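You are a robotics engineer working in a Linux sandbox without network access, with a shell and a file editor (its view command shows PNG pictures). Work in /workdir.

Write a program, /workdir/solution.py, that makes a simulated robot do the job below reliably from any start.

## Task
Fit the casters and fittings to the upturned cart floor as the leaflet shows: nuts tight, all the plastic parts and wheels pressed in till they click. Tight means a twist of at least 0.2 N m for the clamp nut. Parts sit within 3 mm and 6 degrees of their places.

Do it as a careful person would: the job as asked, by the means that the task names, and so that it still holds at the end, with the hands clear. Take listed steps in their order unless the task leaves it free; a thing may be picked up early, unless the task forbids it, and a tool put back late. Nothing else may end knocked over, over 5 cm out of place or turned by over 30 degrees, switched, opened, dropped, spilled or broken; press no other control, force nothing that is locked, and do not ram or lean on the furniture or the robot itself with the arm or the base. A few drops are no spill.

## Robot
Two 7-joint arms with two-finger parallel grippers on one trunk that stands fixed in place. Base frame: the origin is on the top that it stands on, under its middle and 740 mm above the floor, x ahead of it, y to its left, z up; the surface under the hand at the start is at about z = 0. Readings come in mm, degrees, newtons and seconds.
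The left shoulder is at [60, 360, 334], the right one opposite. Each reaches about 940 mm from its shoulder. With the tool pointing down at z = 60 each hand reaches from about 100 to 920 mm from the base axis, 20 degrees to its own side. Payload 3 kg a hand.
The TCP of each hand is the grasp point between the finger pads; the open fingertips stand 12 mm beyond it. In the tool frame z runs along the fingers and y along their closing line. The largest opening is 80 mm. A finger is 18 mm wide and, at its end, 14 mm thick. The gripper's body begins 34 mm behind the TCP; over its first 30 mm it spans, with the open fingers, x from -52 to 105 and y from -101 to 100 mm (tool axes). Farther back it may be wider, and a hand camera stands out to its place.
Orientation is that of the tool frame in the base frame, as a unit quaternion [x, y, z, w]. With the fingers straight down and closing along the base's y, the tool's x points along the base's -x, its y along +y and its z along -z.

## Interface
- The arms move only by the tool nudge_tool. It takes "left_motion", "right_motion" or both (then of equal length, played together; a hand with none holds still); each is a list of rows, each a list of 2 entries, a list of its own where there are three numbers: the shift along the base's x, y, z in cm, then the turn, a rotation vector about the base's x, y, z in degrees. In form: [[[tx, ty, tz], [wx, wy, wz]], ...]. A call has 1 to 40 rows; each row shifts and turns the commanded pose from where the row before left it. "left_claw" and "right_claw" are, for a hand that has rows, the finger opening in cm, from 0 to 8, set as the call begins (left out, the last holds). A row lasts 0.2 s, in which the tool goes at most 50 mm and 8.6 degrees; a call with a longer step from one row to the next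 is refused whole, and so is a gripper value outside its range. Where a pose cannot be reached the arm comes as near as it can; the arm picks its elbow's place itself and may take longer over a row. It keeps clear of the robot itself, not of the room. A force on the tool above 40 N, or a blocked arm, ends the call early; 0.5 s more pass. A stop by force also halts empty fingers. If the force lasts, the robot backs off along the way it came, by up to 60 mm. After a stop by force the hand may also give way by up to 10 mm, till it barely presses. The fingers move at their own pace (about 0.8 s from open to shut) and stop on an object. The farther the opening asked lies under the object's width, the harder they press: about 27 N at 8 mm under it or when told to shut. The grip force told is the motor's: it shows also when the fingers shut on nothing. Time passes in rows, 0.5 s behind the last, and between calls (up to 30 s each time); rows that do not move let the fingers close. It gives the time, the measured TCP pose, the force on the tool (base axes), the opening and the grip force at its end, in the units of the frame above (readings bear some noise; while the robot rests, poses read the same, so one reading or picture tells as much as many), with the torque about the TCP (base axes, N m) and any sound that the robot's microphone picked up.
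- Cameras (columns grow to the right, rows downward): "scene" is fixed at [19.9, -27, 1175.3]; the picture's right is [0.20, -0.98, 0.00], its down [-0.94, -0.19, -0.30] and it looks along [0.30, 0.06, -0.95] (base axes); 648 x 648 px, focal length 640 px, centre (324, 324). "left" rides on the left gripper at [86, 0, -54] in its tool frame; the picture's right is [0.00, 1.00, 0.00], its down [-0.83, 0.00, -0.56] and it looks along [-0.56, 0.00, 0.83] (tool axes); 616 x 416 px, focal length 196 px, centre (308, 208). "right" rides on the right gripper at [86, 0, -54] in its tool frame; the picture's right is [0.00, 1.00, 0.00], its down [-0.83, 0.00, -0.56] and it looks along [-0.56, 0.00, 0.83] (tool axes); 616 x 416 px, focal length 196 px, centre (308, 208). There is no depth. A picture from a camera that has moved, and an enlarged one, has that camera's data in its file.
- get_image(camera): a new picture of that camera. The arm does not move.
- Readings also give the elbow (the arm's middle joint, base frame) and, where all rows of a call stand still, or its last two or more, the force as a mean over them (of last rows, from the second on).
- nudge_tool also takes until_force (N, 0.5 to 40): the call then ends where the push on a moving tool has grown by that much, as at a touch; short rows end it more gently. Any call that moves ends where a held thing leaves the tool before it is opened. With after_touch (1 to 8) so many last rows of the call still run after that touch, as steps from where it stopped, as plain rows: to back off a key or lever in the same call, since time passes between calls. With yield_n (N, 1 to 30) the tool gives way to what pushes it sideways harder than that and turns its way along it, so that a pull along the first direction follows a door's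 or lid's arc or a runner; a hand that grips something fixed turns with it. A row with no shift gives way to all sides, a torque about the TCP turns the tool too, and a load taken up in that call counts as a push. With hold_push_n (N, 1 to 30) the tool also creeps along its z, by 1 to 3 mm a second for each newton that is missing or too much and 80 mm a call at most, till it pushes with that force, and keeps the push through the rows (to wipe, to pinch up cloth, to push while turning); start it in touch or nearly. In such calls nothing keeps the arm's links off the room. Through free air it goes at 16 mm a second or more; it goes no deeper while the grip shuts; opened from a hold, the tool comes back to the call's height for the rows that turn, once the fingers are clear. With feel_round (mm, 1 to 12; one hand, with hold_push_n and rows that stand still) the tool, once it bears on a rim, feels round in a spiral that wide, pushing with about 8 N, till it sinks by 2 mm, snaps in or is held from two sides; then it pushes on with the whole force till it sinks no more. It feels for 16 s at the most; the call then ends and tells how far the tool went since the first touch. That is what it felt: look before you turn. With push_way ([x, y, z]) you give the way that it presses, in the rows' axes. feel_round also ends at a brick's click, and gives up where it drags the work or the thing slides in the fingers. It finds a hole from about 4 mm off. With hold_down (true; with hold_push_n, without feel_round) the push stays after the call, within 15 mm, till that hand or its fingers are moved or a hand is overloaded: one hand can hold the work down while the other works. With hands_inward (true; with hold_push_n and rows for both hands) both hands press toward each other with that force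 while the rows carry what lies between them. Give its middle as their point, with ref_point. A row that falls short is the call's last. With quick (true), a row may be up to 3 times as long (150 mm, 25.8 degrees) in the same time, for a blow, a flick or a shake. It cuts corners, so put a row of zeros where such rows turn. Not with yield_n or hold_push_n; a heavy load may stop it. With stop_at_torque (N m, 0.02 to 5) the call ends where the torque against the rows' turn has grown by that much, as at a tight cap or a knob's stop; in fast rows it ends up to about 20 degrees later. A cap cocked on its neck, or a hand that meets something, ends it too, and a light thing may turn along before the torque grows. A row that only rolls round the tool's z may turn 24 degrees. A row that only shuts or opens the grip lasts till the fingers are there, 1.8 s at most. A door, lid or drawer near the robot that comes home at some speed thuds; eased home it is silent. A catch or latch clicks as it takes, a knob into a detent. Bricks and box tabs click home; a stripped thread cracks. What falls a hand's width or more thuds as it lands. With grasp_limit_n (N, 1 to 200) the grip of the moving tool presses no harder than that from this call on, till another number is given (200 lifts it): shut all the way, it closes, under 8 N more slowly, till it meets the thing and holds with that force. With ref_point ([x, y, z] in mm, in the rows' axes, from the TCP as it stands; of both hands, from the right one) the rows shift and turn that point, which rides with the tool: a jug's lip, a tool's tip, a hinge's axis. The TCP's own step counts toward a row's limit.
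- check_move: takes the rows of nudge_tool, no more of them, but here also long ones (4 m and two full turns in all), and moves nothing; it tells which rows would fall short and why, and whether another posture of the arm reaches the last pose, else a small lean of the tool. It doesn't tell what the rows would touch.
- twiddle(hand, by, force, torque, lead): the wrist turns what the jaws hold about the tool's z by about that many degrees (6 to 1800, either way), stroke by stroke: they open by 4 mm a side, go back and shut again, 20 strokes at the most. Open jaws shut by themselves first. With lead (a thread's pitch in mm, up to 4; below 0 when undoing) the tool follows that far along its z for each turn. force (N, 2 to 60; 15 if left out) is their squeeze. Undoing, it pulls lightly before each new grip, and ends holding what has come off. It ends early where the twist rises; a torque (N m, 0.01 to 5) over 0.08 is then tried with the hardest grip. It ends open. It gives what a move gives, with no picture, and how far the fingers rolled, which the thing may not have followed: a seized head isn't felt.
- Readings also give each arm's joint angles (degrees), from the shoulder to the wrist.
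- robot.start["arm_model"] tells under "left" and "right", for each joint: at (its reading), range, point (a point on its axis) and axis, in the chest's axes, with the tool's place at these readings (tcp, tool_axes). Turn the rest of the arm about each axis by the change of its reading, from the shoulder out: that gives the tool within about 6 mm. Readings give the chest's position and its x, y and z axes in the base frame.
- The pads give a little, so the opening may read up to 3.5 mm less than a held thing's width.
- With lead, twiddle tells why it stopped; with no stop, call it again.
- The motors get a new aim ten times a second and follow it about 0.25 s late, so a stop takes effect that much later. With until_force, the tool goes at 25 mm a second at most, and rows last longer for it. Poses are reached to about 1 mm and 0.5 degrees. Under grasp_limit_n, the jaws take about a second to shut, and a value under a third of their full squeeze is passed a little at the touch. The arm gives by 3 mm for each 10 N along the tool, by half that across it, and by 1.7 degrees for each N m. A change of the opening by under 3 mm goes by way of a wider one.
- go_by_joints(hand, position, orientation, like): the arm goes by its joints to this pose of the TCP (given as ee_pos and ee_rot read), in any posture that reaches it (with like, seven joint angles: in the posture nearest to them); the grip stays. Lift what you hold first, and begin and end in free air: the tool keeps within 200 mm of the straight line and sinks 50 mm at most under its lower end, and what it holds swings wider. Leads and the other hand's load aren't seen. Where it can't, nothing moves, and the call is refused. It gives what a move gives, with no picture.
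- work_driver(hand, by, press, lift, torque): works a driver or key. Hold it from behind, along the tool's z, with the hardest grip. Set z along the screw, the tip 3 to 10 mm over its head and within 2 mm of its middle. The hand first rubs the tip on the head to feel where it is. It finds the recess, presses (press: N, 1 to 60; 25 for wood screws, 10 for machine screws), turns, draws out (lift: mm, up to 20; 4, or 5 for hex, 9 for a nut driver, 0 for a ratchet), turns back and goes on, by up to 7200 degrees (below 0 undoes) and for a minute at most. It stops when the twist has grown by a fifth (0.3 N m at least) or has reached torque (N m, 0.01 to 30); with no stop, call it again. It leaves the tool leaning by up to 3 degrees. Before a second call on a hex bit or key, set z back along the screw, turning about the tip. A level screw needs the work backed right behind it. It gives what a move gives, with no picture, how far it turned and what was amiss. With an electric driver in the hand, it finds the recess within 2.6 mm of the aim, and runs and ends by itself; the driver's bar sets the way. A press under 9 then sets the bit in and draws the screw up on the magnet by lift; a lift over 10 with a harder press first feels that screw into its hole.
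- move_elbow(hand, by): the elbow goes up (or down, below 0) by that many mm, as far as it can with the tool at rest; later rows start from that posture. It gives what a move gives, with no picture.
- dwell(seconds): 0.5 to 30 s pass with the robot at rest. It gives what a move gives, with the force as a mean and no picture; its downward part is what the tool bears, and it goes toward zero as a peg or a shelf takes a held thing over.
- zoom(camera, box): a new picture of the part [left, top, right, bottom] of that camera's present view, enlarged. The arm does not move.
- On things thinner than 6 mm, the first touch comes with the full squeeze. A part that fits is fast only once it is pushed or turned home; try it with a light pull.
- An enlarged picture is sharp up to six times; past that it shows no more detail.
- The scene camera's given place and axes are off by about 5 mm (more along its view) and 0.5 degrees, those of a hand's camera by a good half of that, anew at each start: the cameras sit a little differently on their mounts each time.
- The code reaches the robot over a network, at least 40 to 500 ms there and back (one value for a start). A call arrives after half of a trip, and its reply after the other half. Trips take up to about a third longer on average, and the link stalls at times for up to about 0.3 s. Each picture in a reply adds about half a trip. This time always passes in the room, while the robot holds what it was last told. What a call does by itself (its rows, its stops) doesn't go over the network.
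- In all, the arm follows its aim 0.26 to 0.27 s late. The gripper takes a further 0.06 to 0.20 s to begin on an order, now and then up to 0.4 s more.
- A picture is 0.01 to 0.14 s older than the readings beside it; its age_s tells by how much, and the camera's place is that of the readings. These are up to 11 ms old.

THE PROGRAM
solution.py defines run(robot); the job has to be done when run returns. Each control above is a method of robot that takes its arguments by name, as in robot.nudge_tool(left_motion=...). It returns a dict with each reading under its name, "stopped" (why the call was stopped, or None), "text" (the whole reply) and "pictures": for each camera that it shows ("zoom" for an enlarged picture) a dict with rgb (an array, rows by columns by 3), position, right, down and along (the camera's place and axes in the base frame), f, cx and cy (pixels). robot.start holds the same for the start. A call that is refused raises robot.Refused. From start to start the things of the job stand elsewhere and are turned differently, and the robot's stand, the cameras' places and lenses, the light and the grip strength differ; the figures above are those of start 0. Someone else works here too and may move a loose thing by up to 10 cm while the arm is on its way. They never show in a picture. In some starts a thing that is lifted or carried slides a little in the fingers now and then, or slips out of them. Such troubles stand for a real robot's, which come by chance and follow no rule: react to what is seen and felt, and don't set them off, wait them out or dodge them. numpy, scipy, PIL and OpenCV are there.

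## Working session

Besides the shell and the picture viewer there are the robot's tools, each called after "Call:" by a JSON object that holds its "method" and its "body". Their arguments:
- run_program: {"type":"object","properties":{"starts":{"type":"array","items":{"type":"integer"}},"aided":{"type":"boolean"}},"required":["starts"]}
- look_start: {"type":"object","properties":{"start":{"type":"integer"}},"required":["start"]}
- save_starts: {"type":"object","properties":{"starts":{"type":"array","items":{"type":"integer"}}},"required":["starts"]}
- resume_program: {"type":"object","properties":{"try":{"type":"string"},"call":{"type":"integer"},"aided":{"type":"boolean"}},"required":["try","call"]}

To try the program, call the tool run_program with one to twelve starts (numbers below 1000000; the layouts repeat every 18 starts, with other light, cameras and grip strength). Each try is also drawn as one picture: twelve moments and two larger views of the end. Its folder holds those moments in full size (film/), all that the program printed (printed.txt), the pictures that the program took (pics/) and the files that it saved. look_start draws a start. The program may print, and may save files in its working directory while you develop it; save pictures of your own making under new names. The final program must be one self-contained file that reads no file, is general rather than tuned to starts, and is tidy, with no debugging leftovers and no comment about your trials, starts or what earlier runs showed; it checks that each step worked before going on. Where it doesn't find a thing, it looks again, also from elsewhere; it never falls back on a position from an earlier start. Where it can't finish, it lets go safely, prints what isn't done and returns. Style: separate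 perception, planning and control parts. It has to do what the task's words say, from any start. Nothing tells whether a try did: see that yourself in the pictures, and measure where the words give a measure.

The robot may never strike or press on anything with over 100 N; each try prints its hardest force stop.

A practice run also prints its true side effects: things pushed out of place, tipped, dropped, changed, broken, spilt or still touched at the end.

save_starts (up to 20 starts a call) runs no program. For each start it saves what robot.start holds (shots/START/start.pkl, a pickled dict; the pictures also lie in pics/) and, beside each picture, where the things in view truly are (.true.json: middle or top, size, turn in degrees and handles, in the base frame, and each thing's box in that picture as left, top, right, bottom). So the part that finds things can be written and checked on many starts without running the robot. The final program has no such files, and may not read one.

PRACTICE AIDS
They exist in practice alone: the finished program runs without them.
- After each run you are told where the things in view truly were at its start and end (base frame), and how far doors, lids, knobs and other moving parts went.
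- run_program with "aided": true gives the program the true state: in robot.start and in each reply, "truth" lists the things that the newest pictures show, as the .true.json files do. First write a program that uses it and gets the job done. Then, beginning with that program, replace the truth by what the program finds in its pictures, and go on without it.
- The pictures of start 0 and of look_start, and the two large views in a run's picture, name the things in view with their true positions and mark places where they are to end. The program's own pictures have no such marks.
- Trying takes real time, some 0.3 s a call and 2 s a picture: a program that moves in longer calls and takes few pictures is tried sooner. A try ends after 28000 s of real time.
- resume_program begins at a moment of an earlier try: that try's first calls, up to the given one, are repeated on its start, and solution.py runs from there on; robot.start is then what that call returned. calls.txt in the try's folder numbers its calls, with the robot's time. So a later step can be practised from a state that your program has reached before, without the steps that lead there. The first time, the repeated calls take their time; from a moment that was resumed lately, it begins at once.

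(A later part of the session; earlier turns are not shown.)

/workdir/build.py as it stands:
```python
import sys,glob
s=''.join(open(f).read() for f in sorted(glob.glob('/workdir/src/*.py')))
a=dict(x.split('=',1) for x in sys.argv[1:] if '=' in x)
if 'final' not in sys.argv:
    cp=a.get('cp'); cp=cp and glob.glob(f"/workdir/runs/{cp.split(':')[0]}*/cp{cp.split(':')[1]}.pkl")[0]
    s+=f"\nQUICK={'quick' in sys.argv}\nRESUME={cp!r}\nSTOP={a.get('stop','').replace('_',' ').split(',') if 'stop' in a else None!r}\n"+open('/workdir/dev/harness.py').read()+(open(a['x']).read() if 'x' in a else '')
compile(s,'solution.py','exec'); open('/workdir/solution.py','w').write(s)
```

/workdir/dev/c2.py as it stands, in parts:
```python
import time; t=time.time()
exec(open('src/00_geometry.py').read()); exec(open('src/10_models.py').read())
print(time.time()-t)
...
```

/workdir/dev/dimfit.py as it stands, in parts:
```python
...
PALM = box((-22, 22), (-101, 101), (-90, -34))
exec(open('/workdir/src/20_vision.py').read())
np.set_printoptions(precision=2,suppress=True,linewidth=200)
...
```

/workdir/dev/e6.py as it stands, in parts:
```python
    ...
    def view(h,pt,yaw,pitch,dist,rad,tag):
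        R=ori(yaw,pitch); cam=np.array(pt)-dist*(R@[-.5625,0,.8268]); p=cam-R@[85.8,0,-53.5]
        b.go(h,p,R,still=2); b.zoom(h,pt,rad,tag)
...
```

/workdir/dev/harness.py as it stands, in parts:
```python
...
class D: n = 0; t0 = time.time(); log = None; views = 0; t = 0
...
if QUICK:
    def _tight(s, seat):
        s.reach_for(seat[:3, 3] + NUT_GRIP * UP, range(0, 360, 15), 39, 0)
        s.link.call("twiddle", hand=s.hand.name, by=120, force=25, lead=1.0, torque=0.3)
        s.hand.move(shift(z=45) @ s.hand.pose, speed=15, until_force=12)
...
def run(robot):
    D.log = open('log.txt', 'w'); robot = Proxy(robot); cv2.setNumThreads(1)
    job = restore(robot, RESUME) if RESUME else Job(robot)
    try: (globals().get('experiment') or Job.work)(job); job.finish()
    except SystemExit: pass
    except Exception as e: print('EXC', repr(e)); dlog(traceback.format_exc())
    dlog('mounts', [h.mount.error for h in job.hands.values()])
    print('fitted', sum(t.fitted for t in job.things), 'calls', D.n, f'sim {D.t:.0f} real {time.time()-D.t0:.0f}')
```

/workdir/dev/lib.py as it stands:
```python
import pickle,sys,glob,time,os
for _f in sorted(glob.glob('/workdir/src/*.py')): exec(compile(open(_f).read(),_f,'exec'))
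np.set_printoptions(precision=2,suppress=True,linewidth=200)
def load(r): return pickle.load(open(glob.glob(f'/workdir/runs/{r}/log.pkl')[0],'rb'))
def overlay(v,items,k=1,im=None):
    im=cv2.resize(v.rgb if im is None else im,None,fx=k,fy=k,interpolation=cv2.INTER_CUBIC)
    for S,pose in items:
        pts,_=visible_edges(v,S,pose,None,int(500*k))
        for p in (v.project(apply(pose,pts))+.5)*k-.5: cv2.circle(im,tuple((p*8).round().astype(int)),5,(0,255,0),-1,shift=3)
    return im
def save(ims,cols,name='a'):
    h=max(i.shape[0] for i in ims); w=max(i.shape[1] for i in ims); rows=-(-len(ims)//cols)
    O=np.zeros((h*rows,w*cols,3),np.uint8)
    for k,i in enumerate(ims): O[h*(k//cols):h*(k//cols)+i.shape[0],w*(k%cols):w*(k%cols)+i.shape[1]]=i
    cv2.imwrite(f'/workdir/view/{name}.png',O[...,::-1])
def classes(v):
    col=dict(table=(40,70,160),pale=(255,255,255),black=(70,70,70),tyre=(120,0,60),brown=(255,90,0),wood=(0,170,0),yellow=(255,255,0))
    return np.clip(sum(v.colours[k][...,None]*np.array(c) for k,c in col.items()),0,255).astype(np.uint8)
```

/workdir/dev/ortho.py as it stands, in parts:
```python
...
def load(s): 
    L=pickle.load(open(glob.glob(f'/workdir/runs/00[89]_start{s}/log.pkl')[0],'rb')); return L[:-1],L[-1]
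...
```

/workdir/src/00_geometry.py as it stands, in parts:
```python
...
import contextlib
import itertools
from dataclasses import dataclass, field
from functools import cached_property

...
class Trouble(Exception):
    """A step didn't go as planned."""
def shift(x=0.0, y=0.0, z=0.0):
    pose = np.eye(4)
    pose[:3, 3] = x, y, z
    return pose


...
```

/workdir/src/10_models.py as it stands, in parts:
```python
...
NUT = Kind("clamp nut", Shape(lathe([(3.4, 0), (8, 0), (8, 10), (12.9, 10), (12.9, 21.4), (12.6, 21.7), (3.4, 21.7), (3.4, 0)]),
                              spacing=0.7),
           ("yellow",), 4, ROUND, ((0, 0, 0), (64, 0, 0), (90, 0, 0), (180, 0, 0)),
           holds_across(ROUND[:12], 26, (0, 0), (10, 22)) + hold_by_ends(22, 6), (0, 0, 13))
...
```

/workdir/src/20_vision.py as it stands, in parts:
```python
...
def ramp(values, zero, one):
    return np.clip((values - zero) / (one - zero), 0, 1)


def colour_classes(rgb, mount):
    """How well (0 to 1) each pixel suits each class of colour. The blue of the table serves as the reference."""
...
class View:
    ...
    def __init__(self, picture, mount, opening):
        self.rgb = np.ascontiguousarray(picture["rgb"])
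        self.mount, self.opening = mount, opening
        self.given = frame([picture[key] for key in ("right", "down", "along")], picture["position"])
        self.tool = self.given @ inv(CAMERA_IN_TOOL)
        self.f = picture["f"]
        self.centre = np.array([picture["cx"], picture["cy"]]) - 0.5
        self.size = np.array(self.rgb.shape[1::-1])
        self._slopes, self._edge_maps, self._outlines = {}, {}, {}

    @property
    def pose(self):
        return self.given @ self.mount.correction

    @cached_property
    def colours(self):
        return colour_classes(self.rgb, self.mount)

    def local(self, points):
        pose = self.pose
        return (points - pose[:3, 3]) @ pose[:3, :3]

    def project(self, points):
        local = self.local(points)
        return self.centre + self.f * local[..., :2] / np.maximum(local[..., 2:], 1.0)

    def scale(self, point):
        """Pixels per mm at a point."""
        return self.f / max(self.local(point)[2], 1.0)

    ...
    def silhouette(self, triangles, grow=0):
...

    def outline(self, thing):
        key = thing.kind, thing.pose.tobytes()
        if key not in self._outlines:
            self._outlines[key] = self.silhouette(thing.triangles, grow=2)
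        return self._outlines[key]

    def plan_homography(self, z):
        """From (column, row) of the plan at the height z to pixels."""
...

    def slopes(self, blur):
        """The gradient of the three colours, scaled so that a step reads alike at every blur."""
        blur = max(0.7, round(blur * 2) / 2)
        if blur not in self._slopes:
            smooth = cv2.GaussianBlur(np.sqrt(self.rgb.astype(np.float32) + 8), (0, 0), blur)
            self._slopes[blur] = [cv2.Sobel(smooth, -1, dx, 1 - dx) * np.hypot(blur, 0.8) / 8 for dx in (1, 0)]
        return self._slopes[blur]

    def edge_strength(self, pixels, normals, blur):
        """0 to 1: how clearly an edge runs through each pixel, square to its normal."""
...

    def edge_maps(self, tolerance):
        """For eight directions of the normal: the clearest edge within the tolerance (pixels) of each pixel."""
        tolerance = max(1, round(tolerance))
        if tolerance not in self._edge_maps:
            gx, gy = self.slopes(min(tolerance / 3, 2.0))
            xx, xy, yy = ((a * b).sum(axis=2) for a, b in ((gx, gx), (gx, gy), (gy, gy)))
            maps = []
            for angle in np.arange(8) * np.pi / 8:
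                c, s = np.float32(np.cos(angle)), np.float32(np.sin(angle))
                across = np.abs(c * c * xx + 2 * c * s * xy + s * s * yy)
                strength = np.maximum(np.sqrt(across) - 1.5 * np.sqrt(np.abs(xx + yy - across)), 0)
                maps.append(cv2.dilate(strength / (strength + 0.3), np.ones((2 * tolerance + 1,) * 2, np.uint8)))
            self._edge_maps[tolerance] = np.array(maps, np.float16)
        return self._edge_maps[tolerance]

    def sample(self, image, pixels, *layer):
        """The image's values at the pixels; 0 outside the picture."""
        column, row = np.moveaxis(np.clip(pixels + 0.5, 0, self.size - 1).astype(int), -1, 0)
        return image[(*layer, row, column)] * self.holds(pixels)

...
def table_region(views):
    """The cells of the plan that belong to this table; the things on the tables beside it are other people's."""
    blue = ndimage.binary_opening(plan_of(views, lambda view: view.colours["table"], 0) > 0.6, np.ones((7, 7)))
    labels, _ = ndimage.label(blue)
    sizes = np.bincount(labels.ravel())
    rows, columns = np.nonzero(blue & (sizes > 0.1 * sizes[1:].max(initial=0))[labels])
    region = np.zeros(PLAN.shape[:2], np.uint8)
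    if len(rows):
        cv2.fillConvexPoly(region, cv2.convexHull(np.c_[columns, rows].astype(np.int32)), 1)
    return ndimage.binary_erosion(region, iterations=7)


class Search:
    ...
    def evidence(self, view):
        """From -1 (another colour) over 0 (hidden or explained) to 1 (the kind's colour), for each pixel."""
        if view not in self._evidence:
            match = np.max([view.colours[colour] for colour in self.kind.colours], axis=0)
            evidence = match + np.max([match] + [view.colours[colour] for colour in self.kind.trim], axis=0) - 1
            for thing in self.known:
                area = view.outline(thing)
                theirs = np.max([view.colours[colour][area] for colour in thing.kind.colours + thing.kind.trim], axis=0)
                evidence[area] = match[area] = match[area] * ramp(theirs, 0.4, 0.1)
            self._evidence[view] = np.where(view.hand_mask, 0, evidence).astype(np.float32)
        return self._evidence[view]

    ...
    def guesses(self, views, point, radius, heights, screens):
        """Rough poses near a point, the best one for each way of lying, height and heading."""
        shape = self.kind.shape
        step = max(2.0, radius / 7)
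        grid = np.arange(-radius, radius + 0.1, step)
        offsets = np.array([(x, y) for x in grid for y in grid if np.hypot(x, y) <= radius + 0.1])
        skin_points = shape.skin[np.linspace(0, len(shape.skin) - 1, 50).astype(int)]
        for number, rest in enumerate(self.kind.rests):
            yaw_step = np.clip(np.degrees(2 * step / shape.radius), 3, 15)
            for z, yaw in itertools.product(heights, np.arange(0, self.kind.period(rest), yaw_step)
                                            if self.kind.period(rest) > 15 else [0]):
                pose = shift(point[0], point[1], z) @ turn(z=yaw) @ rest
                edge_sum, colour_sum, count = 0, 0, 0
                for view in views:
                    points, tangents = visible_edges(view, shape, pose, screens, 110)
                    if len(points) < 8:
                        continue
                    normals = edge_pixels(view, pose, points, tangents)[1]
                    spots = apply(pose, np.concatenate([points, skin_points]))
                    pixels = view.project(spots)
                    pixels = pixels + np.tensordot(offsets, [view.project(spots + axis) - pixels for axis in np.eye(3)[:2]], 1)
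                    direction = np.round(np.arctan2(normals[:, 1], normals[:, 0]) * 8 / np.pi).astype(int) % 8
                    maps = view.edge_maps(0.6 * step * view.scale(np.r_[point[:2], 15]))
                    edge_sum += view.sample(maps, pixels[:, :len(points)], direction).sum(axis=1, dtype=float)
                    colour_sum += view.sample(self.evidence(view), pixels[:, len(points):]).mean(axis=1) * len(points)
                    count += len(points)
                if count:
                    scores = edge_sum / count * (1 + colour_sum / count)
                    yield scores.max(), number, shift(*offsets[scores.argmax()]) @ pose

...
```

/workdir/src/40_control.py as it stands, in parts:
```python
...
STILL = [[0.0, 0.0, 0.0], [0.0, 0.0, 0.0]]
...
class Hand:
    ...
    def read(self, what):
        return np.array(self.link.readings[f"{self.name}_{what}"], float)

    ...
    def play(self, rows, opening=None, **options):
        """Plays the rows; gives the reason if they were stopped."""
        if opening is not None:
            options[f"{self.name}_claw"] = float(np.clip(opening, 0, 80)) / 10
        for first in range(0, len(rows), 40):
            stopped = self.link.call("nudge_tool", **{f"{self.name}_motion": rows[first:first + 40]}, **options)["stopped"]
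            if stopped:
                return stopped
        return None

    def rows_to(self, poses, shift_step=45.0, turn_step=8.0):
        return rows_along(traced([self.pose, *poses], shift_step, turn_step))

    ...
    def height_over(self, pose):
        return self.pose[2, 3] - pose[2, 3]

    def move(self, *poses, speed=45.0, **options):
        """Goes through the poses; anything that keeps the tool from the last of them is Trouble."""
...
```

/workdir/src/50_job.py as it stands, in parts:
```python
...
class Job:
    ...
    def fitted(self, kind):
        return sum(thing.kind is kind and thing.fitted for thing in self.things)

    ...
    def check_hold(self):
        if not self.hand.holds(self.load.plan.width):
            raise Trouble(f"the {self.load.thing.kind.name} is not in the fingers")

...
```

```bash
cd /workdir && cat src/50_job.py
```

```text
# ======================================================================================================
# The job
# ======================================================================================================

SWEEP = ((380, 450, -170, 250), (560, 450, -170, 290), (560, 150, -490, 290), (380, 150, -490, 250))   # x, left y, right y, z
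PARKED = {"left": tool_pose((290, 700, 340), 55), "right": tool_pose((290, -700, 340), -55)}
SURE, SEEN = 0.5, 0.36                               # the quality of a fit that needs no second look, and of one that counts
HOVER = 60.0
NUT_PITCH, NUT_GRIP = 1.0, 26.5                      # the latter is the height of the TCP over the nut's seat
NUT_TWIST, LEAST_TWIST = 0.3, 0.24                   # N m: what is aimed at, and what will do
MOVES_A_SEAT = 24


@dataclass
class Fitting:
    """How a kind of part goes into its seat. Heights count from the seat."""
    depth: float                                     # the height of the first possible touch
    caught: float                                    # the height under which it is surely on its way in
    clicks: bool = False
    let_go: tuple = (0,)                             # the heights at which the fingers may open
    opening: float = 0.0                             # of the fingers as they press on it
    slant: np.ndarray = field(default_factory=shift)  # how it is held on the way in, so that its own edges guide it


FITTINGS = {RING: Fitting(8, 5, True, opening=78), CATCH: Fitting(10, 6, True), BUSH: Fitting(10, 6.5, True, (3, 5)),
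            RAIL: Fitting(20, 14, let_go=(0, 4, 8, 12), opening=16),
            FORK: Fitting(18, 10, opening=16, slant=shift(y=FORK_HOLE) @ turn(x=5) @ shift(y=-FORK_HOLE)),
            NUT: Fitting(15.5, 11, let_go=(7,)), WHEEL: Fitting(33, 7, True)}


@dataclass
class Load:
    """A part in the fingers."""
    thing: Thing
    plan: Transfer
    in_hand: np.ndarray                              # the part in the tool's frame
    source: np.ndarray                               # the tool's pose where the part came free


class Job:
    def __init__(self, robot):
        self.link, self.planner = Link(robot), Planner(robot.start)
        self.hands = {name: Hand(self.link, name) for name in HANDS}
        self.things, self.floor = [], None
        self.active, self.load = None, None          # the name of the hand at work, and what it holds
        self.astray = None                           # where the part that was handled last is to be looked for

    @property
    def hand(self):
        return self.hands[self.active]

    def others(self, thing):
        return [other for other in self.things if other is not thing]

    def loose(self, kinds=PARTS):
        return [thing for thing in self.things if thing.kind in kinds and not thing.fitted]

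    def missing(self, kind):
        return kind.count - sum(thing.kind is kind for thing in self.things)

    def fitted(self, kind):
        return sum(thing.kind is kind and thing.fitted for thing in self.things)

    # ---------------------------------------------------------------- getting about

    def travel(self, hand, goal, opening=None):
        """Takes a hand, and what it holds, over everything to a pose."""
        points = np.r_[finger_points(hand.opening), finger_points(hand.opening if opening is None else opening)]
        if self.load:
            points = np.r_[points, apply(self.load.in_hand, self.load.thing.kind.shape.skin)]
        for eased in (False, True):
            if eased:
                self.ease(hand)
            routes = self.planner.routes(hand.name, self.things, hand.read("joint angles"), hand.pose, goal, points)
            for poses in itertools.islice(routes, 5):
                if hand.reaches([*poses, goal]):
                    if poses[0, 2, 3] > hand.pose[2, 3] + 2:
                        hand.move(poses[0])
                    hand.move(*thinned(poses), opening=opening)
                    if poses[-1, 2, 3] > goal[2, 3] + 2:
                        hand.move(goal)
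                    return
        self.planner.shunned.append((hand.name, goal))
        raise Trouble(f"the {hand.name} hand finds no way")

    def ease(self, hand):
        """Lifts the hand and brings the arm back into the posture that the planner reckons with."""
        pose = shift(z=max(0, 200 - hand.pose[2, 3])) @ hand.pose
        hand.play(hand.rows_to([pose]))
        posture = self.planner.arms[hand.name].solve(pose[None])[0][0]
        with contextlib.suppress(Trouble):
            self.link.call("go_by_joints", hand=hand.name, position=pose[:3, 3].tolist(),
                           orientation=Rotation.from_matrix(pose[:3, :3]).as_quat().tolist(), like=posture.tolist())

    def use(self, name):
        """The hand of that name, with the other one out of its way."""
        if name != self.active:
            other = HANDS[name == "left"]
            self.travel(self.hands[other], PARKED[other], opening=80)
            self.active = name
        return self.hands[name]

    def reach_for(self, point, yaws, opening, height):
        """Takes an empty hand, pointing down, to a height over a point; gives the tool's pose at the point."""
        poses = np.array([tool_pose(point, yaw) for yaw in yaws])
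        turns = norm(rotation_of(poses @ inv(self.hand.pose)), axis=1)
        name, pose = self.planner.stance(self.things, poses, 0.03 * turns, opening, 2, self.active)
        hand = self.use(name)
        self.travel(hand, shift(z=height + 25) @ pose, opening)
        hand.move(shift(z=height) @ pose, speed=5, until_force=4)
        hand.settle(shift(z=height) @ pose)
        return pose

    # ---------------------------------------------------------------- looking

    def sweep(self, offset=(0, 0, 0)):
        """Pictures of the whole table."""
        hands, views = list(self.hands.values()), []
        stops = [[tool_pose(np.add((x, y, z), offset), 0, 30) for y in ys] for x, *ys, z in SWEEP]
        if self.floor is None:
            move_both(hands, [shift(min(0, 470 - hand.pose[0, 3]), 0, max(0, 290 - hand.pose[2, 3])) @ hand.pose for hand in hands])
        else:
            self.travel(self.use("right"), stops[0][1], opening=80)
            self.travel(hands[0], stops[0][0], opening=80)
        self.active = None
        for poses in stops:
            move_both(hands, poses)
            views += [hand.picture() for hand in hands]
        return views

    def look_at(self, point, distance, radius, yaw=None, pitch=30, names=HANDS):
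        """A picture of a point from about a distance, yaw and pitch."""
        options = list(itertools.product(range(0, 360, 20), (-15, 0, 15, 30, 45, 60), (1, 1.25, 1.6)))
        poses = np.array([tool_pose(point, a, b) @ shift(*-distance * far * CAMERA_IN_TOOL[:3, 2] - CAMERA_IN_TOOL[:3, 3])
                          for a, b, far in options])
        costs = np.array([0.2 * abs(b - pitch) + 15 * far + (0.2 * abs((a - yaw + 180) % 360 - 180) if yaw is not None else 0)
                          for a, b, far in options])
        costs[poses[:, 2, 3] < 75] = np.inf
        name, pose = self.planner.stance(self.things, poses, costs, 80, 15, self.active, names)
        hand = self.use(name)
        self.travel(hand, pose, opening=80)
        hand.play([STILL] * 2)
        return hand.close_up(point, radius)

    def refit(self, views, thing, radius=9):
        """Whether the views show a loose part about where it is believed to be; if so, its pose is brought up to date."""
        others = self.others(thing)
        quality, pose = Search(views, thing.kind, others).near(thing.middle, radius, supports(others, thing.middle))
        if quality > SEEN:
            thing.pose = thing.kind.nearest(pose, thing.pose)
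        return quality > SEEN

    def get_bearings(self):
        """Finds the floor and what stands round it, and calibrates both cameras on the floor."""
        views = []
        for offset in ((0, 0, 0), (-40, 60, 40), (-40, -60, 40)):
            views += self.sweep(offset)
            self.planner.set_table(table_region(views))
            self.things = find_station(views, self.planner.region)
            if not self.missing(FLOOR):
                break
        else:
            raise Trouble("the cart floor is not to be seen")
        floor, close = next(thing.pose for thing in self.things if thing.kind is FLOOR), []
        for name, side in (("right", 1), ("left", -1)):
            for x, yaw, pitch, distance in ((0, 130, 30, 220), (0, 60, 30, 220), (0, -40, 10, 220), (-60, 0, 20, 170)):
                close.append(self.look_at(apply(floor, (x, 0, FLOOR_TOP)), distance, 0.65 * distance, side * yaw, pitch, [name]))
        self.floor = calibrate(close, floor)
        self.things = [Thing(thing.kind, self.floor if thing.kind in FLOOR_PIECES else thing.pose) for thing in self.things]
        for thing in self.things:
            if thing.kind in (BLOCK, STRIPS, LEAFLET, CARTON):
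                search = Search(views, thing.kind, self.others(thing))
                thing.pose = search.refine(search.best_views(thing.middle), thing.pose, None, 5)
        return views

    def take_stock(self, views, places):
        """Finds the missing parts in the views; while some are still missing, it looks at the places in turn."""
        doubted = []
        for place in [None] * bool(views) + places:
            if not any(self.missing(kind) for kind in PARTS):
                break
            try:
                if place is not None:
                    views = views + [self.look_at(place, 230, 230)]
                for kind in PARTS:
                    for quality, thing in find_parts(views, self.things, kind, self.missing(kind), self.planner.region):
                        if not self.missing(kind) or any(other.kind is kind and norm(other.middle - thing.middle) < 12 for other in doubted):
                            continue
                        if quality < SURE:
                            doubted.append(Thing(kind, thing.pose))
                            views = views + [self.look_at(thing.middle, 170, kind.shape.radius + 40)]
                        if quality >= SURE or self.refit(views[-1:], thing, 14):
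                            self.things.append(thing)
            except Trouble:
                continue

    def survey(self, views):
        """Finds all the loose parts anew."""
        self.things = [thing for thing in self.things if thing not in self.loose()]
        ys = PLAN[self.planner.region][:, 1]
        self.take_stock(views, [np.r_[x, y, 0] for x in (130, 660, 400) for y in np.linspace(ys.min() + 110, ys.max() - 110, 4)])

    # ---------------------------------------------------------------- handling

    def pick(self, thing, plan):
        """Takes a part and lifts it, unless the plan no longer suits what is seen; tells which."""
        hand, before = self.use(plan.hand), thing.pose
        for pose in (thing.pose @ plan.grip, plan.target @ plan.grip):
            if not hand.can_take(pose):
                self.planner.shunned.append((hand.name, pose))
                return False
        self.travel(hand, shift(z=HOVER) @ thing.pose @ plan.grip, opening=80)
        hand.play([STILL])
        views = [hand.close_up(thing.middle, thing.kind.shape.radius + 30)]
        self.astray = thing.middle
        if not self.refit(views, thing):
            raise Trouble(f"the {thing.kind.name} is not where it was")
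        for other in self.loose():
            if other is not thing and views[0].holds(views[0].project(other.middle), 30):
                search = Search(views, other.kind, self.others(other))
                pose = search.refine(views, other.pose, search.screens(other.middle))
                if search.quality(views, pose, search.screens(other.middle)) > SURE:
                    other.pose = pose
        tool, way_out = thing.pose @ plan.grip, [thing.pose @ pose @ plan.grip for pose in plan.way_out]
        play = self.planner.fit_cost(self.planner.room(self.others(thing)), tool[None], plan.width)[1][0]
        change = step_between(before, thing.pose)
        if not play or norm(change[3:]) > 12 or norm(change[:3]) > (1.5 if way_out else 12):
            return False
        if not hand.reaches([shift(z=HOVER) @ tool, tool, *way_out]):
            self.planner.shunned.append((hand.name, tool))
            return False
        above = shift(z=np.clip(apply(thing.pose, thing.kind.shape.corners)[:, 2].max() + 22 - tool[2, 3], 12, HOVER)) @ tool
        hand.move(shift(z=HOVER) @ tool, opening=plan.width + 2 * play)
        for pose in (above, tool):
            if hand.lower(pose, 4) > 2.5:
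                self.planner.shunned.append((hand.name, tool))
                raise Trouble(f"the fingers met something on the way down to the {thing.kind.name}")
            hand.settle(pose)
        hand.grip(0)
        if not hand.holds(plan.width):
            hand.grip(plan.width + 2 * play)
            self.planner.shunned.append((hand.name, tool))
            raise Trouble(f"the fingers didn't get hold of the {thing.kind.name}")
        self.things.remove(thing)
        self.load = Load(thing, plan, inv(plan.grip), [tool, *way_out][-1])
        if way_out:
            hand.move(*way_out, speed=5, until_force=12)
        lifted = shift(z=30) @ hand.pose
        if hand.play(hand.rows_to([lifted]), until_force=12):
            self.check_hold()
            hand.move(lifted, speed=2, until_force=32)
        return True

    def check_hold(self):
        if not self.hand.holds(self.load.plan.width):
            raise Trouble(f"the {self.load.thing.kind.name} is not in the fingers")

    def bring(self, height):
        """Brings the held part to a height over its target, however it now sits in the fingers; gives the tool's pose there."""
        hand, load = self.hand, self.load
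        kind, target = load.thing.kind, load.plan.target
        self.travel(hand, shift(z=height + 10) @ target @ inv(load.in_hand))
        hand.play([STILL])
        self.check_hold()
        view = hand.close_up(apply(hand.pose @ load.in_hand, kind.shape.middle), kind.shape.radius * 1.1 + 8)
        quality, in_hand = find_in_hand(view, kind, load.in_hand)
        if quality < SURE:
            raise Trouble(f"it is unclear how the {kind.name} sits in the fingers")
        load.in_hand = kind.nearest(in_hand, load.in_hand)
        tool = target @ inv(load.in_hand)
        if not self.planner.fits(self.things, tool, load.plan.width):
            raise Trouble(f"the {kind.name} has slid too far in the fingers")
        hand.settle(shift(z=height) @ tool, load.in_hand[:3, 3], 0.5)
        return tool

    def let_go(self, play):
        self.astray, self.load = apply(self.hand.pose @ self.load.in_hand, self.load.thing.kind.shape.middle), None
        self.hand.grip(self.hand.opening + 2 * play)
        self.hand.move(shift(z=45) @ self.hand.pose, speed=15, until_force=12)

    def set_aside(self, thing, plan):
        if self.pick(thing, plan):
            tool = self.bring(6)
            self.hand.lower(shift(z=-1) @ tool, 2, speed=1)
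            self.let_go(plan.release_play)
            self.things.append(Thing(thing.kind, plan.target))

    def insert(self, seat):
        """Feels the held part into its seat, as far as the fingers can go with it; tells whether it is home."""
        hand, load, kind = self.hand, self.load, self.load.thing.kind
        fitting, raised = FITTINGS[kind], load.plan.target[2, 3] - seat[2, 3]
        load.plan.target = load.plan.target @ fitting.slant

        def height():
            return raised + hand.height_over(tool)

        def caught():
            return self.link.clicked or height() < fitting.caught

        for _ in range(4):
            tool = self.bring(fitting.depth - raised + 3)
            hand.lower(shift(z=0 if raised else -2) @ tool, 6 if fitting.clicks else 3, speed=2)
            if not caught() and height() > fitting.depth - 3:
                hand.push_down(4, 1.6, yield_n=1)
            if not caught() and kind is FORK and height() < fitting.depth - 2:
                hand.rub(seat[:3, 0], 2.5)
            elif not caught():
                hand.push_down(5, 0.4, feel_round=3)
            if caught() and kind is FORK:
                tool = shift(z=-height()) @ hand.pose @ load.in_hand @ inv(fitting.slant) @ inv(load.in_hand)
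                hand.lower(shift(z=-1) @ tool, 5, speed=1)
            if caught() and fitting.clicks and not raised and not self.link.clicked:
                hand.lower(shift(z=-10) @ hand.pose, 22, speed=1)
            self.check_hold()
            if caught():
                return abs(height()) < 2.5 and self.link.clicked == fitting.clicks
            hand.move(shift(z=fitting.depth - raised + 13) @ tool, speed=15, until_force=12)
        raise Trouble(f"the {kind.name} doesn't go into its seat")

    def press(self, kind, seat):
        """Feels with the fingertips for a part in its seat, and presses it home."""
        fitting, corners = FITTINGS[kind], apply(seat, kind.shape.corners)
        top = corners[:, 2].max()
        yaws = heading(self.floor[:, 0]) + np.arange(90, 450, 180 if kind in (RAIL, FORK) else 15)
        pose = self.reach_for(np.r_[corners[corners[:, 2] > top - 1, :2].mean(axis=0), top + FINGER_TIP], yaws,
                              fitting.opening, fitting.depth + 3)
        hand, home = self.hand, fitting.caught if kind is NUT else 2
        hand.lower(shift(z=-5) @ pose, 3, speed=2)
        for force in (12, 22, 30) if fitting.clicks else (10,):
            height = hand.height_over(pose)
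            if -3 < height < fitting.caught + 1 and (height > home or fitting.clicks and not self.link.clicked):
                hand.lower(shift(z=-12) @ pose, force, speed=1)
        height = hand.height_over(pose)
        hand.move(shift(z=45) @ pose, speed=15)
        if not -3 < height < home:
            raise Trouble(f"the {kind.name} is not home in its seat")

    def tighten(self, seat):
        """Screws down the nut that sits on a stud, and measures the twist that it takes."""
        point, twist = seat[:3, 3] + NUT_GRIP * UP, 0.0
        self.reach_for(point, range(0, 360, 15), 39, 0)
        hand = self.hand
        for number in range(8):
            if self.link.call("twiddle", hand=hand.name, by=720, force=25, lead=NUT_PITCH, torque=NUT_TWIST)["stopped"] or number > 2:
                hand.settle(tool_pose(point, hand.yaw))
                twist = max(twist, hand.twist(NUT_TWIST))
                hand.grip(39)
            if twist >= NUT_TWIST or twist >= LEAST_TWIST and number > 4:
                break
            hand.settle(tool_pose(point, hand.yaw))
        hand.move(shift(z=45) @ hand.pose, speed=15, until_force=12)
        if twist < LEAST_TWIST:
            raise Trouble("the clamp nut doesn't get tight")

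    def secure(self, kind, seat, home):
        """Finishes the fitting of a part that was let go in its seat."""
        if not home:
            self.press(kind, seat)
        if kind is NUT:
            self.tighten(seat)
        self.things.append(Thing(kind, seat, fitted=True))

    def fit(self, thing, plan, seat):
        self.link.heard = ""
        if self.pick(thing, plan):
            home = self.insert(seat)
            self.let_go(plan.release_play)
            self.secure(thing.kind, seat, home or thing.kind is NUT)

    # ---------------------------------------------------------------- putting things right

    def unload(self):
        """Leaves what the hand may still hold in a free place on the table. What doesn't come away stays where it is."""
        hand, load = self.hand, self.load
        if hand.holds() and not hand.play(hand.rows_to([shift(z=25) @ hand.pose], 5), until_force=12):
            places = self.planner.put_down(hand.name, load.thing, self.things, inv(load.in_hand), load.plan.width)
            for tool in places + [load.source]:
                with contextlib.suppress(Trouble):
                    self.travel(hand, shift(z=30) @ tool)
                    break
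            if hand.holds():
                hand.lower(shift(z=-hand.pose[2, 3]) @ hand.pose, 2, speed=2)
        self.let_go(4)

    def free_hands(self):
        if self.load:
            self.unload()
        for hand in self.hands.values():
            if hand.pose[2, 3] < 110:
                hand.play(hand.rows_to([shift(z=110 - hand.pose[2, 3]) @ hand.pose], 15), until_force=15)

    def recover(self, kind, seat):
        """Frees the hands, and finds out anew how things lie where the trouble was."""
        self.free_hands()
        place, self.astray = self.astray, None
        if place is not None:
            if self.missing(kind) and norm((place - apply(seat, kind.shape.middle))[:2]) < 30:
                with contextlib.suppress(Trouble):
                    self.link.heard = ""
                    return self.secure(kind, seat, False)
                self.free_hands()
            self.things = [thing for thing in self.things if thing not in self.loose() or norm(thing.middle - place) > 170]
            self.take_stock([], [np.r_[place[:2], 0]])
        if any(self.missing(each) for each in PARTS):
            self.survey(self.sweep())

    # ---------------------------------------------------------------- the steps

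    def in_the_way(self):
        """The loose parts that lie on the floor or in its hole."""
        return [thing for thing in self.loose() if norm((thing.middle - self.floor[:3, 3])[:2]) < HOLE_RADIUS
                or thing.middle[2] > FLOOR_TOP + 3 and over_plate(self.floor, thing.middle)]

    def advance(self, kind, seat):
        """Makes the next move toward a part of the kind in the seat."""
        planner, heights = self.planner, FITTINGS[kind].let_go
        goal = Goal(np.array([shift(z=height) @ seat @ like for like in kind.likes for height in heights]),
                    np.tile(0.8 * np.subtract(heights, heights[0]), len(kind.likes)), 56, True)
        first, self.astray = self.in_the_way(), None
        for thing in first:
            plan = thing.kind is not kind and planner.move_aside(thing, self.others(thing), favoured=self.active)
            if plan:
                return self.set_aside(thing, plan)
        direct = {thing: planner.transfer(thing, self.others(thing), goal, self.active) for thing in self.loose([kind])}
        for thing in sorted(direct, key=lambda thing: (thing not in first, direct[thing].cost if direct[thing] else np.inf)):
            plan, final = planner.next_move(thing, self.others(thing), goal, self.active)
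            if plan:
                return self.fit(thing, plan, seat) if final else self.set_aside(thing, plan)
        for thing in direct:
            for other in planner.blockers(thing, self.others(thing), goal):
                plan = planner.move_aside(other, self.others(other), thing.middle, self.active)
                if plan:
                    return self.set_aside(other, plan)
            self.astray = thing.middle
        raise Trouble(f"no {kind.name} can be taken")

    def fill(self, kind, seat):
        """Works on a seat until a part is fitted in it."""
        before, troubled = self.fitted(kind), False
        for _ in range(MOVES_A_SEAT):
            try:
                (self.recover if troubled else self.advance)(kind, seat)
                troubled = False
            except Trouble as trouble:
                print(f"Trying again: {trouble}.")
                troubled = True
            if self.fitted(kind) > before:
                return
        raise Trouble(f"a {kind.name} can't be fitted")

    def work(self):
        if self.floor is None:
            self.survey(self.get_bearings())
        for kind, seats in SEATS.items():
            for seat in seats[self.fitted(kind):]:
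                self.fill(kind, self.floor @ seat)

    def finish(self):
        """Takes the hands clear of the work, and tells what is left to do."""
        with contextlib.suppress(Trouble):
            self.free_hands()
            if self.active:
                self.travel(self.hand, PARKED[self.active], opening=80)
        left = [f"{kind.count - self.fitted(kind)} x {kind.name}" for kind in SEATS if self.fitted(kind) < kind.count]
        print(f"Not fitted: {', '.join(left)}." if left else "All parts are fitted.")


def run(robot):
    job = Job(robot)
    try:
        job.work()
    except Trouble as trouble:
        print(f"Giving up: {trouble}.")
    finally:
        job.finish()
```

```bash
cd /workdir && python - <<'E'
import re
def sub(f,a,b,n=1):
    s=open(f).read(); assert s.count(a)>=1,(f,a); s=s.replace(a,b) if n==0 else s.replace(a,b,n); open(f,'w').write(s)
sub('src/00_geometry.py','from functools import cached_property','from functools import cached_property, lru_cache')
f='src/20_vision.py'
sub(f,'''        self._slopes, self._edge_maps, self._outlines = {}, {}, {}
''','')
sub(f,'''    @cached_property
    def colours(self):
        return colour_classes(self.rgb, self.mount)
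''','''    @cached_property
    def colours(self):
        return {name: (255 * share).astype(np.uint8) for name, share in colour_classes(self.rgb, self.mount).items()}

    def coloured(self, names):
        """How well (0 to 1) each pixel suits one of the classes of colour."""
        return np.max([self.colours[name] for name in names], axis=0) / np.float32(255)
''')
sub(f,'''    def outline(self, thing):
        key = thing.kind, thing.pose.tobytes()
        if key not in self._outlines:
            self._outlines[key] = self.silhouette(thing.triangles, grow=2)
        return self._outlines[key]
''','''    def outline(self, thing):
        """The flat indices of the pixels that a thing covers."""
        key = thing.kind, thing.pose.tobytes()
        if key not in self._outlines:
            self._outlines[key] = np.flatnonzero(self.silhouette(thing.triangles, grow=2)).astype(np.int32)
        return self._outlines[key]
''')
sub(f,'''        self.size = np.array(self.rgb.shape[1::-1])
''','''        self.size = np.array(self.rgb.shape[1::-1])
        self._outlines = {}
''')
sub(f,'''    def slopes(self, blur):
        """The gradient of the three colours, scaled so that a step reads alike at every blur."""
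        blur = max(0.7, round(blur * 2) / 2)
        if blur not in self._slopes:
            smooth = cv2.GaussianBlur(np.sqrt(self.rgb.astype(np.float32) + 8), (0, 0), blur)
            self._slopes[blur] = [cv2.Sobel(smooth, -1, dx, 1 - dx) * np.hypot(blur, 0.8) / 8 for dx in (1, 0)]
        return self._slopes[blur]
''','''    def slopes(self, blur):
        """The gradient of the three colours, scaled so that a step reads alike at every blur."""
        return self._slopes(max(0.7, round(blur * 2) / 2))

    @lru_cache(12)
    def _slopes(self, blur):
        smooth = cv2.GaussianBlur(np.sqrt(self.rgb.astype(np.float32) + 8), (0, 0), blur)
        return [cv2.Sobel(smooth, -1, dx, 1 - dx, scale=np.hypot(blur, 0.8) / 8) for dx in (1, 0)]
''')
s=open(f).read()
a=s.index('    def edge_maps(self, tolerance):'); b=s.index('    def sample(self')
s=s[:a]+'''    @lru_cache(8)
    def edge_maps(self, tolerance):
        """For eight directions of the normal: the clearest edge within the tolerance (pixels) of each pixel."""
        gx, gy = self.slopes(min(tolerance / 3, 2.0))
        xx, xy, yy = ((a * b).sum(axis=2) for a, b in ((gx, gx), (gx, gy), (gy, gy)))
        maps = []
        for angle in np.arange(8) * np.pi / 8:
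            c, s = np.float32(np.cos(angle)), np.float32(np.sin(angle))
            across = np.abs(c * c * xx + 2 * c * s * xy + s * s * yy)
            strength = np.maximum(np.sqrt(across) - 1.5 * np.sqrt(np.abs(xx + yy - across)), 0)
            maps.append(cv2.dilate(strength / (strength + 0.3), np.ones((2 * tolerance + 1,) * 2, np.uint8)))
        return np.array(maps, np.float16)

'''+s[b:]
open(f,'w').write(s)
sub(f,'maps = view.edge_maps(0.6 * step * view.scale(np.r_[point[:2], 15]))','maps = view.edge_maps(max(1, round(0.6 * step * view.scale(np.r_[point[:2], 15]))))')
sub(f,'lambda view: view.colours["table"]','lambda view: view.coloured(["table"])')
sub(f,'''            match = np.max([view.colours[colour] for colour in self.kind.colours], axis=0)
            evidence = match + np.max([match] + [view.colours[colour] for colour in self.kind.trim], axis=0) - 1
            for thing in self.known:
                area = view.outline(thing)
                theirs = np.max([view.colours[colour][area] for colour in thing.kind.colours + thing.kind.trim], axis=0)
                evidence[area] = match[area] = match[area] * ramp(theirs, 0.4, 0.1)
''','''            match = view.coloured(self.kind.colours)
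            evidence = match + view.coloured(self.kind.colours + self.kind.trim) - 1
            for thing in self.known:
                area = view.outline(thing)
                theirs = np.max([view.colours[colour].flat[area] for colour in thing.kind.colours + thing.kind.trim], axis=0) / 255
                evidence.flat[area] = match.flat[area] = match.flat[area] * ramp(theirs, 0.4, 0.1)
''')
f='src/50_job.py'
sub(f,'''        lifted = shift(z=30) @ hand.pose
        if hand.play(hand.rows_to([lifted]), until_force=12):
            self.check_hold()
            hand.move(lifted, speed=2, until_force=32)
        return True
''','''        self.lift()
        return True

    def lift(self):
        """Lifts the held part. One that is wedged comes out under a light pull that is kept up."""
        hand, start = self.hand, self.hand.pose
        if hand.play(hand.rows_to([shift(z=30) @ start]), until_force=9):
            for _ in range(25):
                self.check_hold()
                hand.play([STILL] * 40, hold_push_n=10, push_way=[0, 0, 1])
                if hand.height_over(start) > 25:
                    break
            else:
                raise Trouble(f"the {self.load.thing.kind.name} is stuck")
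        self.check_hold()
''')
sub('dev/harness.py','''    def _tight(s, seat):
''','''    _full = Job.tighten
    def _tight(s, seat):
        if not s.fitted(NUT): return _full(s, seat)
''')
sub('dev/harness.py',"real {time.time()-D.t0:.0f}')","real {time.time()-D.t0:.0f} cpu {time.process_time():.0f} rss', __import__('resource').getrusage(0).ru_maxrss//1024)")
E
grep -n "colours\[" dev/c6.py dev/ortho.py; cat dev/c6.py; export OMP_NUM_THREADS=1 OPENBLAS_NUM_THREADS=1; /usr/bin/time -v python dev/c6.py 3 2>&1 | grep -v "^\s" ; cat dev/e_pull.py
```

```text
exec(open('dev/lib.py').read())
cv2.setNumThreads(1)
NM={'axle rail':RAIL,'caster fork':FORK,'canister ring':RING,'door catch':CATCH,'pivot bush':BUSH,'clamp nut':NUT,'small wheel':WHEEL}
import json
def truth(s,L):
    T={}
    for c in ('scene','left','right'):
        for t in json.load(open(f'shots/{s}/pics/000_{c}.true.json'))['things']: T[(t['name'],tuple(t['centre']))]=t
    for t in L[-1]: T[(t['name'],tuple(t['centre']))]=t
    return list(T.values())
if __name__=='__main__':
  for s in map(int,sys.argv[1:]):
    L=load(f'00[89]_start{s}'); M={h:Mount() for h in HANDS}; V=[View(p,M[p['cam']],80) for p in L[:-1]]; TR=truth(s,L)
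    t=time.time(); region=table_region(V); known=find_station(V,region); out=[]
    fl=[k for k in known if k.kind is FLOOR][0]; F=calibrate(V,fl.pose)
    for k in known:
        if k.kind in FLOOR_PIECES: k.pose=F
    for kind in PARTS:
        f=find_parts(V,known,kind,kind.count,region); known+=[th for _,th in f[:kind.count]]
        o=[]
        for i,(q,th) in enumerate(f):
            d=min([norm(th.middle[:2]-x['centre'][:2]) for x in TR if NM.get(x['name']) is kind],default=999)
            o.append(('/' if i==kind.count else '')+f"{q*100:.0f}"+('' if i>=kind.count and d>8 else (f"L{kind.lie(th.pose)}" if kind.lie(th.pose) else '')+('' if d<4 or (d>30 and kind is WHEEL and q>.5) else f"?{d:.0f}@{th.middle[0]:.0f},{th.middle[1]:.0f}")))
        out.append(kind.name.split()[-1]+' '+' '.join(o))
    print(s,len(known)-20,' | '.join(out),f'{time.time()-t:.0f}s',flush=True)
    pickle.dump([(k.kind.name,k.pose) for k in known],open(f'dev/stock{s}.pkl','wb'))
    save([overlay(V[i],[(t.kind.shape,t.pose) for t in known if t.kind in PARTS],1.3) for i in (0,1,4,5)],2,f's{s}')
bash: line 287: /usr/bin/time: No such file or directory
def experiment(job):
    hand = job.hands['right']; job.link.readings = RS; job.active='right'
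    B = next(t.pose for t in job.things if t.kind is BLOCK); C = np.array([510.2,-254.0,0])
    def say(t): print(t, (hand.pose[:3,3]-P0).round(1), 'F', hand.read('contact_force'), hand.opening)
    hand.grip(32)
    T = tool_pose(C+[0,0,30.5], 0)
    hand.move(shift(z=9)@T); hand.move(T, speed=2, until_force=5); hand.settle(T)
    P0 = hand.pose[:3,3]; hand.grip(0); say('grip'); hand.close_up(C+[0,0,20],30)
    for i in range(8):
        s=hand.play([STILL]*40, hold_push_n=10, push_way=[0,0,1]); say(f'sl{i} {s and s[:70]}')
        if i%2: hand.close_up(C+[0,0,20],30)
        if s or hand.pose[2,3]>P0[2]+14: break
    raise SystemExit
_run = run
def run(robot):
    global RS
    RS = robot.start; _run(robot)
```

```bash
cd /workdir && python - <<'E'
def sub(f,a,b,n=1):
    s=open(f).read(); assert s.count(a)>=1,(f,a); s=s.replace(a,b,n); open(f,'w').write(s)
sub('src/50_job.py','''        if hand.play(hand.rows_to([shift(z=30) @ start]), until_force=9):''','''        if hand.play(hand.rows_to([shift(z=z) @ start for z in (1, 2, 3, 4, 30)]), until_force=9):''')
sub('src/40_control.py','''            if stopped:
                return stopped
        return None''','''            if stopped:
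                return re.split(r"[.;:]\\s", stopped)[0]
        return None''')
sub('src/00_geometry.py','import itertools\n','import itertools\nimport re\n')
E
export OMP_NUM_THREADS=1 OPENBLAS_NUM_THREADS=1; echo "    print('rss',__import__('resource').getrusage(0).ru_maxrss//1024)" >> dev/c6.py; python dev/c6.py 3; grep -rh "Trying again" runs/023*/printed.txt | cut -c1-300 | sort | uniq -c | head; python build.py quick cp=023_start3:166 stop=axle_rail
```

```text
3 9 rail 71 65 | ring 78 /11 | fork 61 61 59 57 | wheel 65 62 61 59 /13 | nut 64 63 62 59 | catch 58 41 | bush 74 58L2 /12 66s
rss 279
      4 Trying again: the axle rail doesn't go into its seat.
      1 Trying again: the axle rail is not home in its seat.
      1 Trying again: the axle rail is not where it was.
      4 Trying again: the fingers met something on the way down to the axle rail.
      1 Trying again: the left hand finds no way.
     12 Trying again: the right hand didn't get there: stopped in row 1 (right hand): the force on the tool changed by as much as was asked; the commanded pose now lies on the row's line, as far along as the tool got.
      1 Trying again: the right hand didn't get there: stopped in row 1 (right hand): the held thing left the tool; the commanded pose is now the measured one.
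```

Call:
{"method": "resume_program", "body": {"try": "023_start3", "call": 166}}

```text
start 3: the program ran to its end; ended at 1335 s after 357 calls; force stops 1, the hardest at 40 N; side effects: none; picture: runs/034_start3/film.png
truly, at the start (base frame, mm): axle rail middle [400.0, 418.0, 7.0], turned -91.0 degrees; axle rail middle [272.0, 623.0, 7.0], turned -168.0 degrees; caster fork middle [182.0, 366.0, 20.0], turned 168.0 degrees; caster fork middle [231.0, 241.0, 20.0], turned -65.0 degrees; caster fork middle [256.0, 367.0, 20.0], turned -20.0 degrees; caster fork middle [521.0, 453.0, 20.0], turned 57.0 degrees; canister ring middle [433.0, -113.0, 14.0], turned -68.0 degrees; door catch middle [571.0, -198.0, 13.0], turned 2.0 degrees; door catch middle [656.0, -196.0, 13.0], turned -114.0 degrees; pivot bush middle [510.0, -254.0, 20.0], turned 78.0 degrees; pivot bush middle [189.0, -209.0, 9.0], turned 58.0 degrees; clamp nut middle [72.0, -63.0, 11.0], turned -176.0 degrees; clamp nut middle [219.0, 22.0, 11.0], turned 180.0 degrees; clamp nut middle [197.0, -150.0, 11.0], turned -11.0 degrees; clamp nut middle [313.0, -355.0, 11.0], turned 109.0 degrees; small wheel middle [241.0, 107.0, 25.0], turned -39.0 degrees
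truly, at the end (base frame, mm): axle rail middle [400.0, 418.0, 7.0], turned -91.0 degrees; axle rail middle [272.0, 623.0, 7.0], turned -168.0 degrees; caster fork middle [182.0, 366.0, 20.0], turned 168.0 degrees; caster fork middle [231.0, 241.0, 20.0], turned -65.0 degrees; caster fork middle [256.0, 367.0, 20.0], turned -20.0 degrees; caster fork middle [521.0, 453.0, 20.0], turned 57.0 degrees; canister ring middle [427.0, 96.0, 23.0], turned -83.0 degrees; door catch middle [309.0, 132.0, 20.0], turned 91.0 degrees; door catch middle [309.0, 60.0, 20.0], turned 90.0 degrees; pivot bush middle [309.0, 216.0, 19.0], turned 105.0 degrees; pivot bush middle [309.0, -24.0, 19.0], turned -120.0 degrees; clamp nut middle [72.0, -63.0, 11.0], turned -176.0 degrees; clamp nut middle [219.0, 22.0, 11.0], turned 180.0 degrees; clamp nut middle [197.0, -150.0, 11.0], turned -11.0 degrees; clamp nut middle [313.0, -355.0, 11.0], turned 109.0 degrees; small wheel middle [241.0, 107.0, 25.0], turned -39.0 degrees
Trying again: the pivot bush is not in the fingers.
Trying again: the fingers didn't get hold of the pivot bush.
Trying again: the fingers didn't get hold of the pivot bush.
Trying again: the fingers didn't get hold of the pivot bush.
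Trying again: the fingers didn't get hold of the pivot bush.
Trying again: the fingers didn't get hold of the pivot bush.
Trying again: the fingers didn't get hold of the pivot bush.
Trying again: the fingers didn't get hold of the pivot bush.
Trying again: the pivot bush has slid too far in the fingers.
fitted 5 calls 523 sim 1335 real 616 cpu 180 rss 368
```

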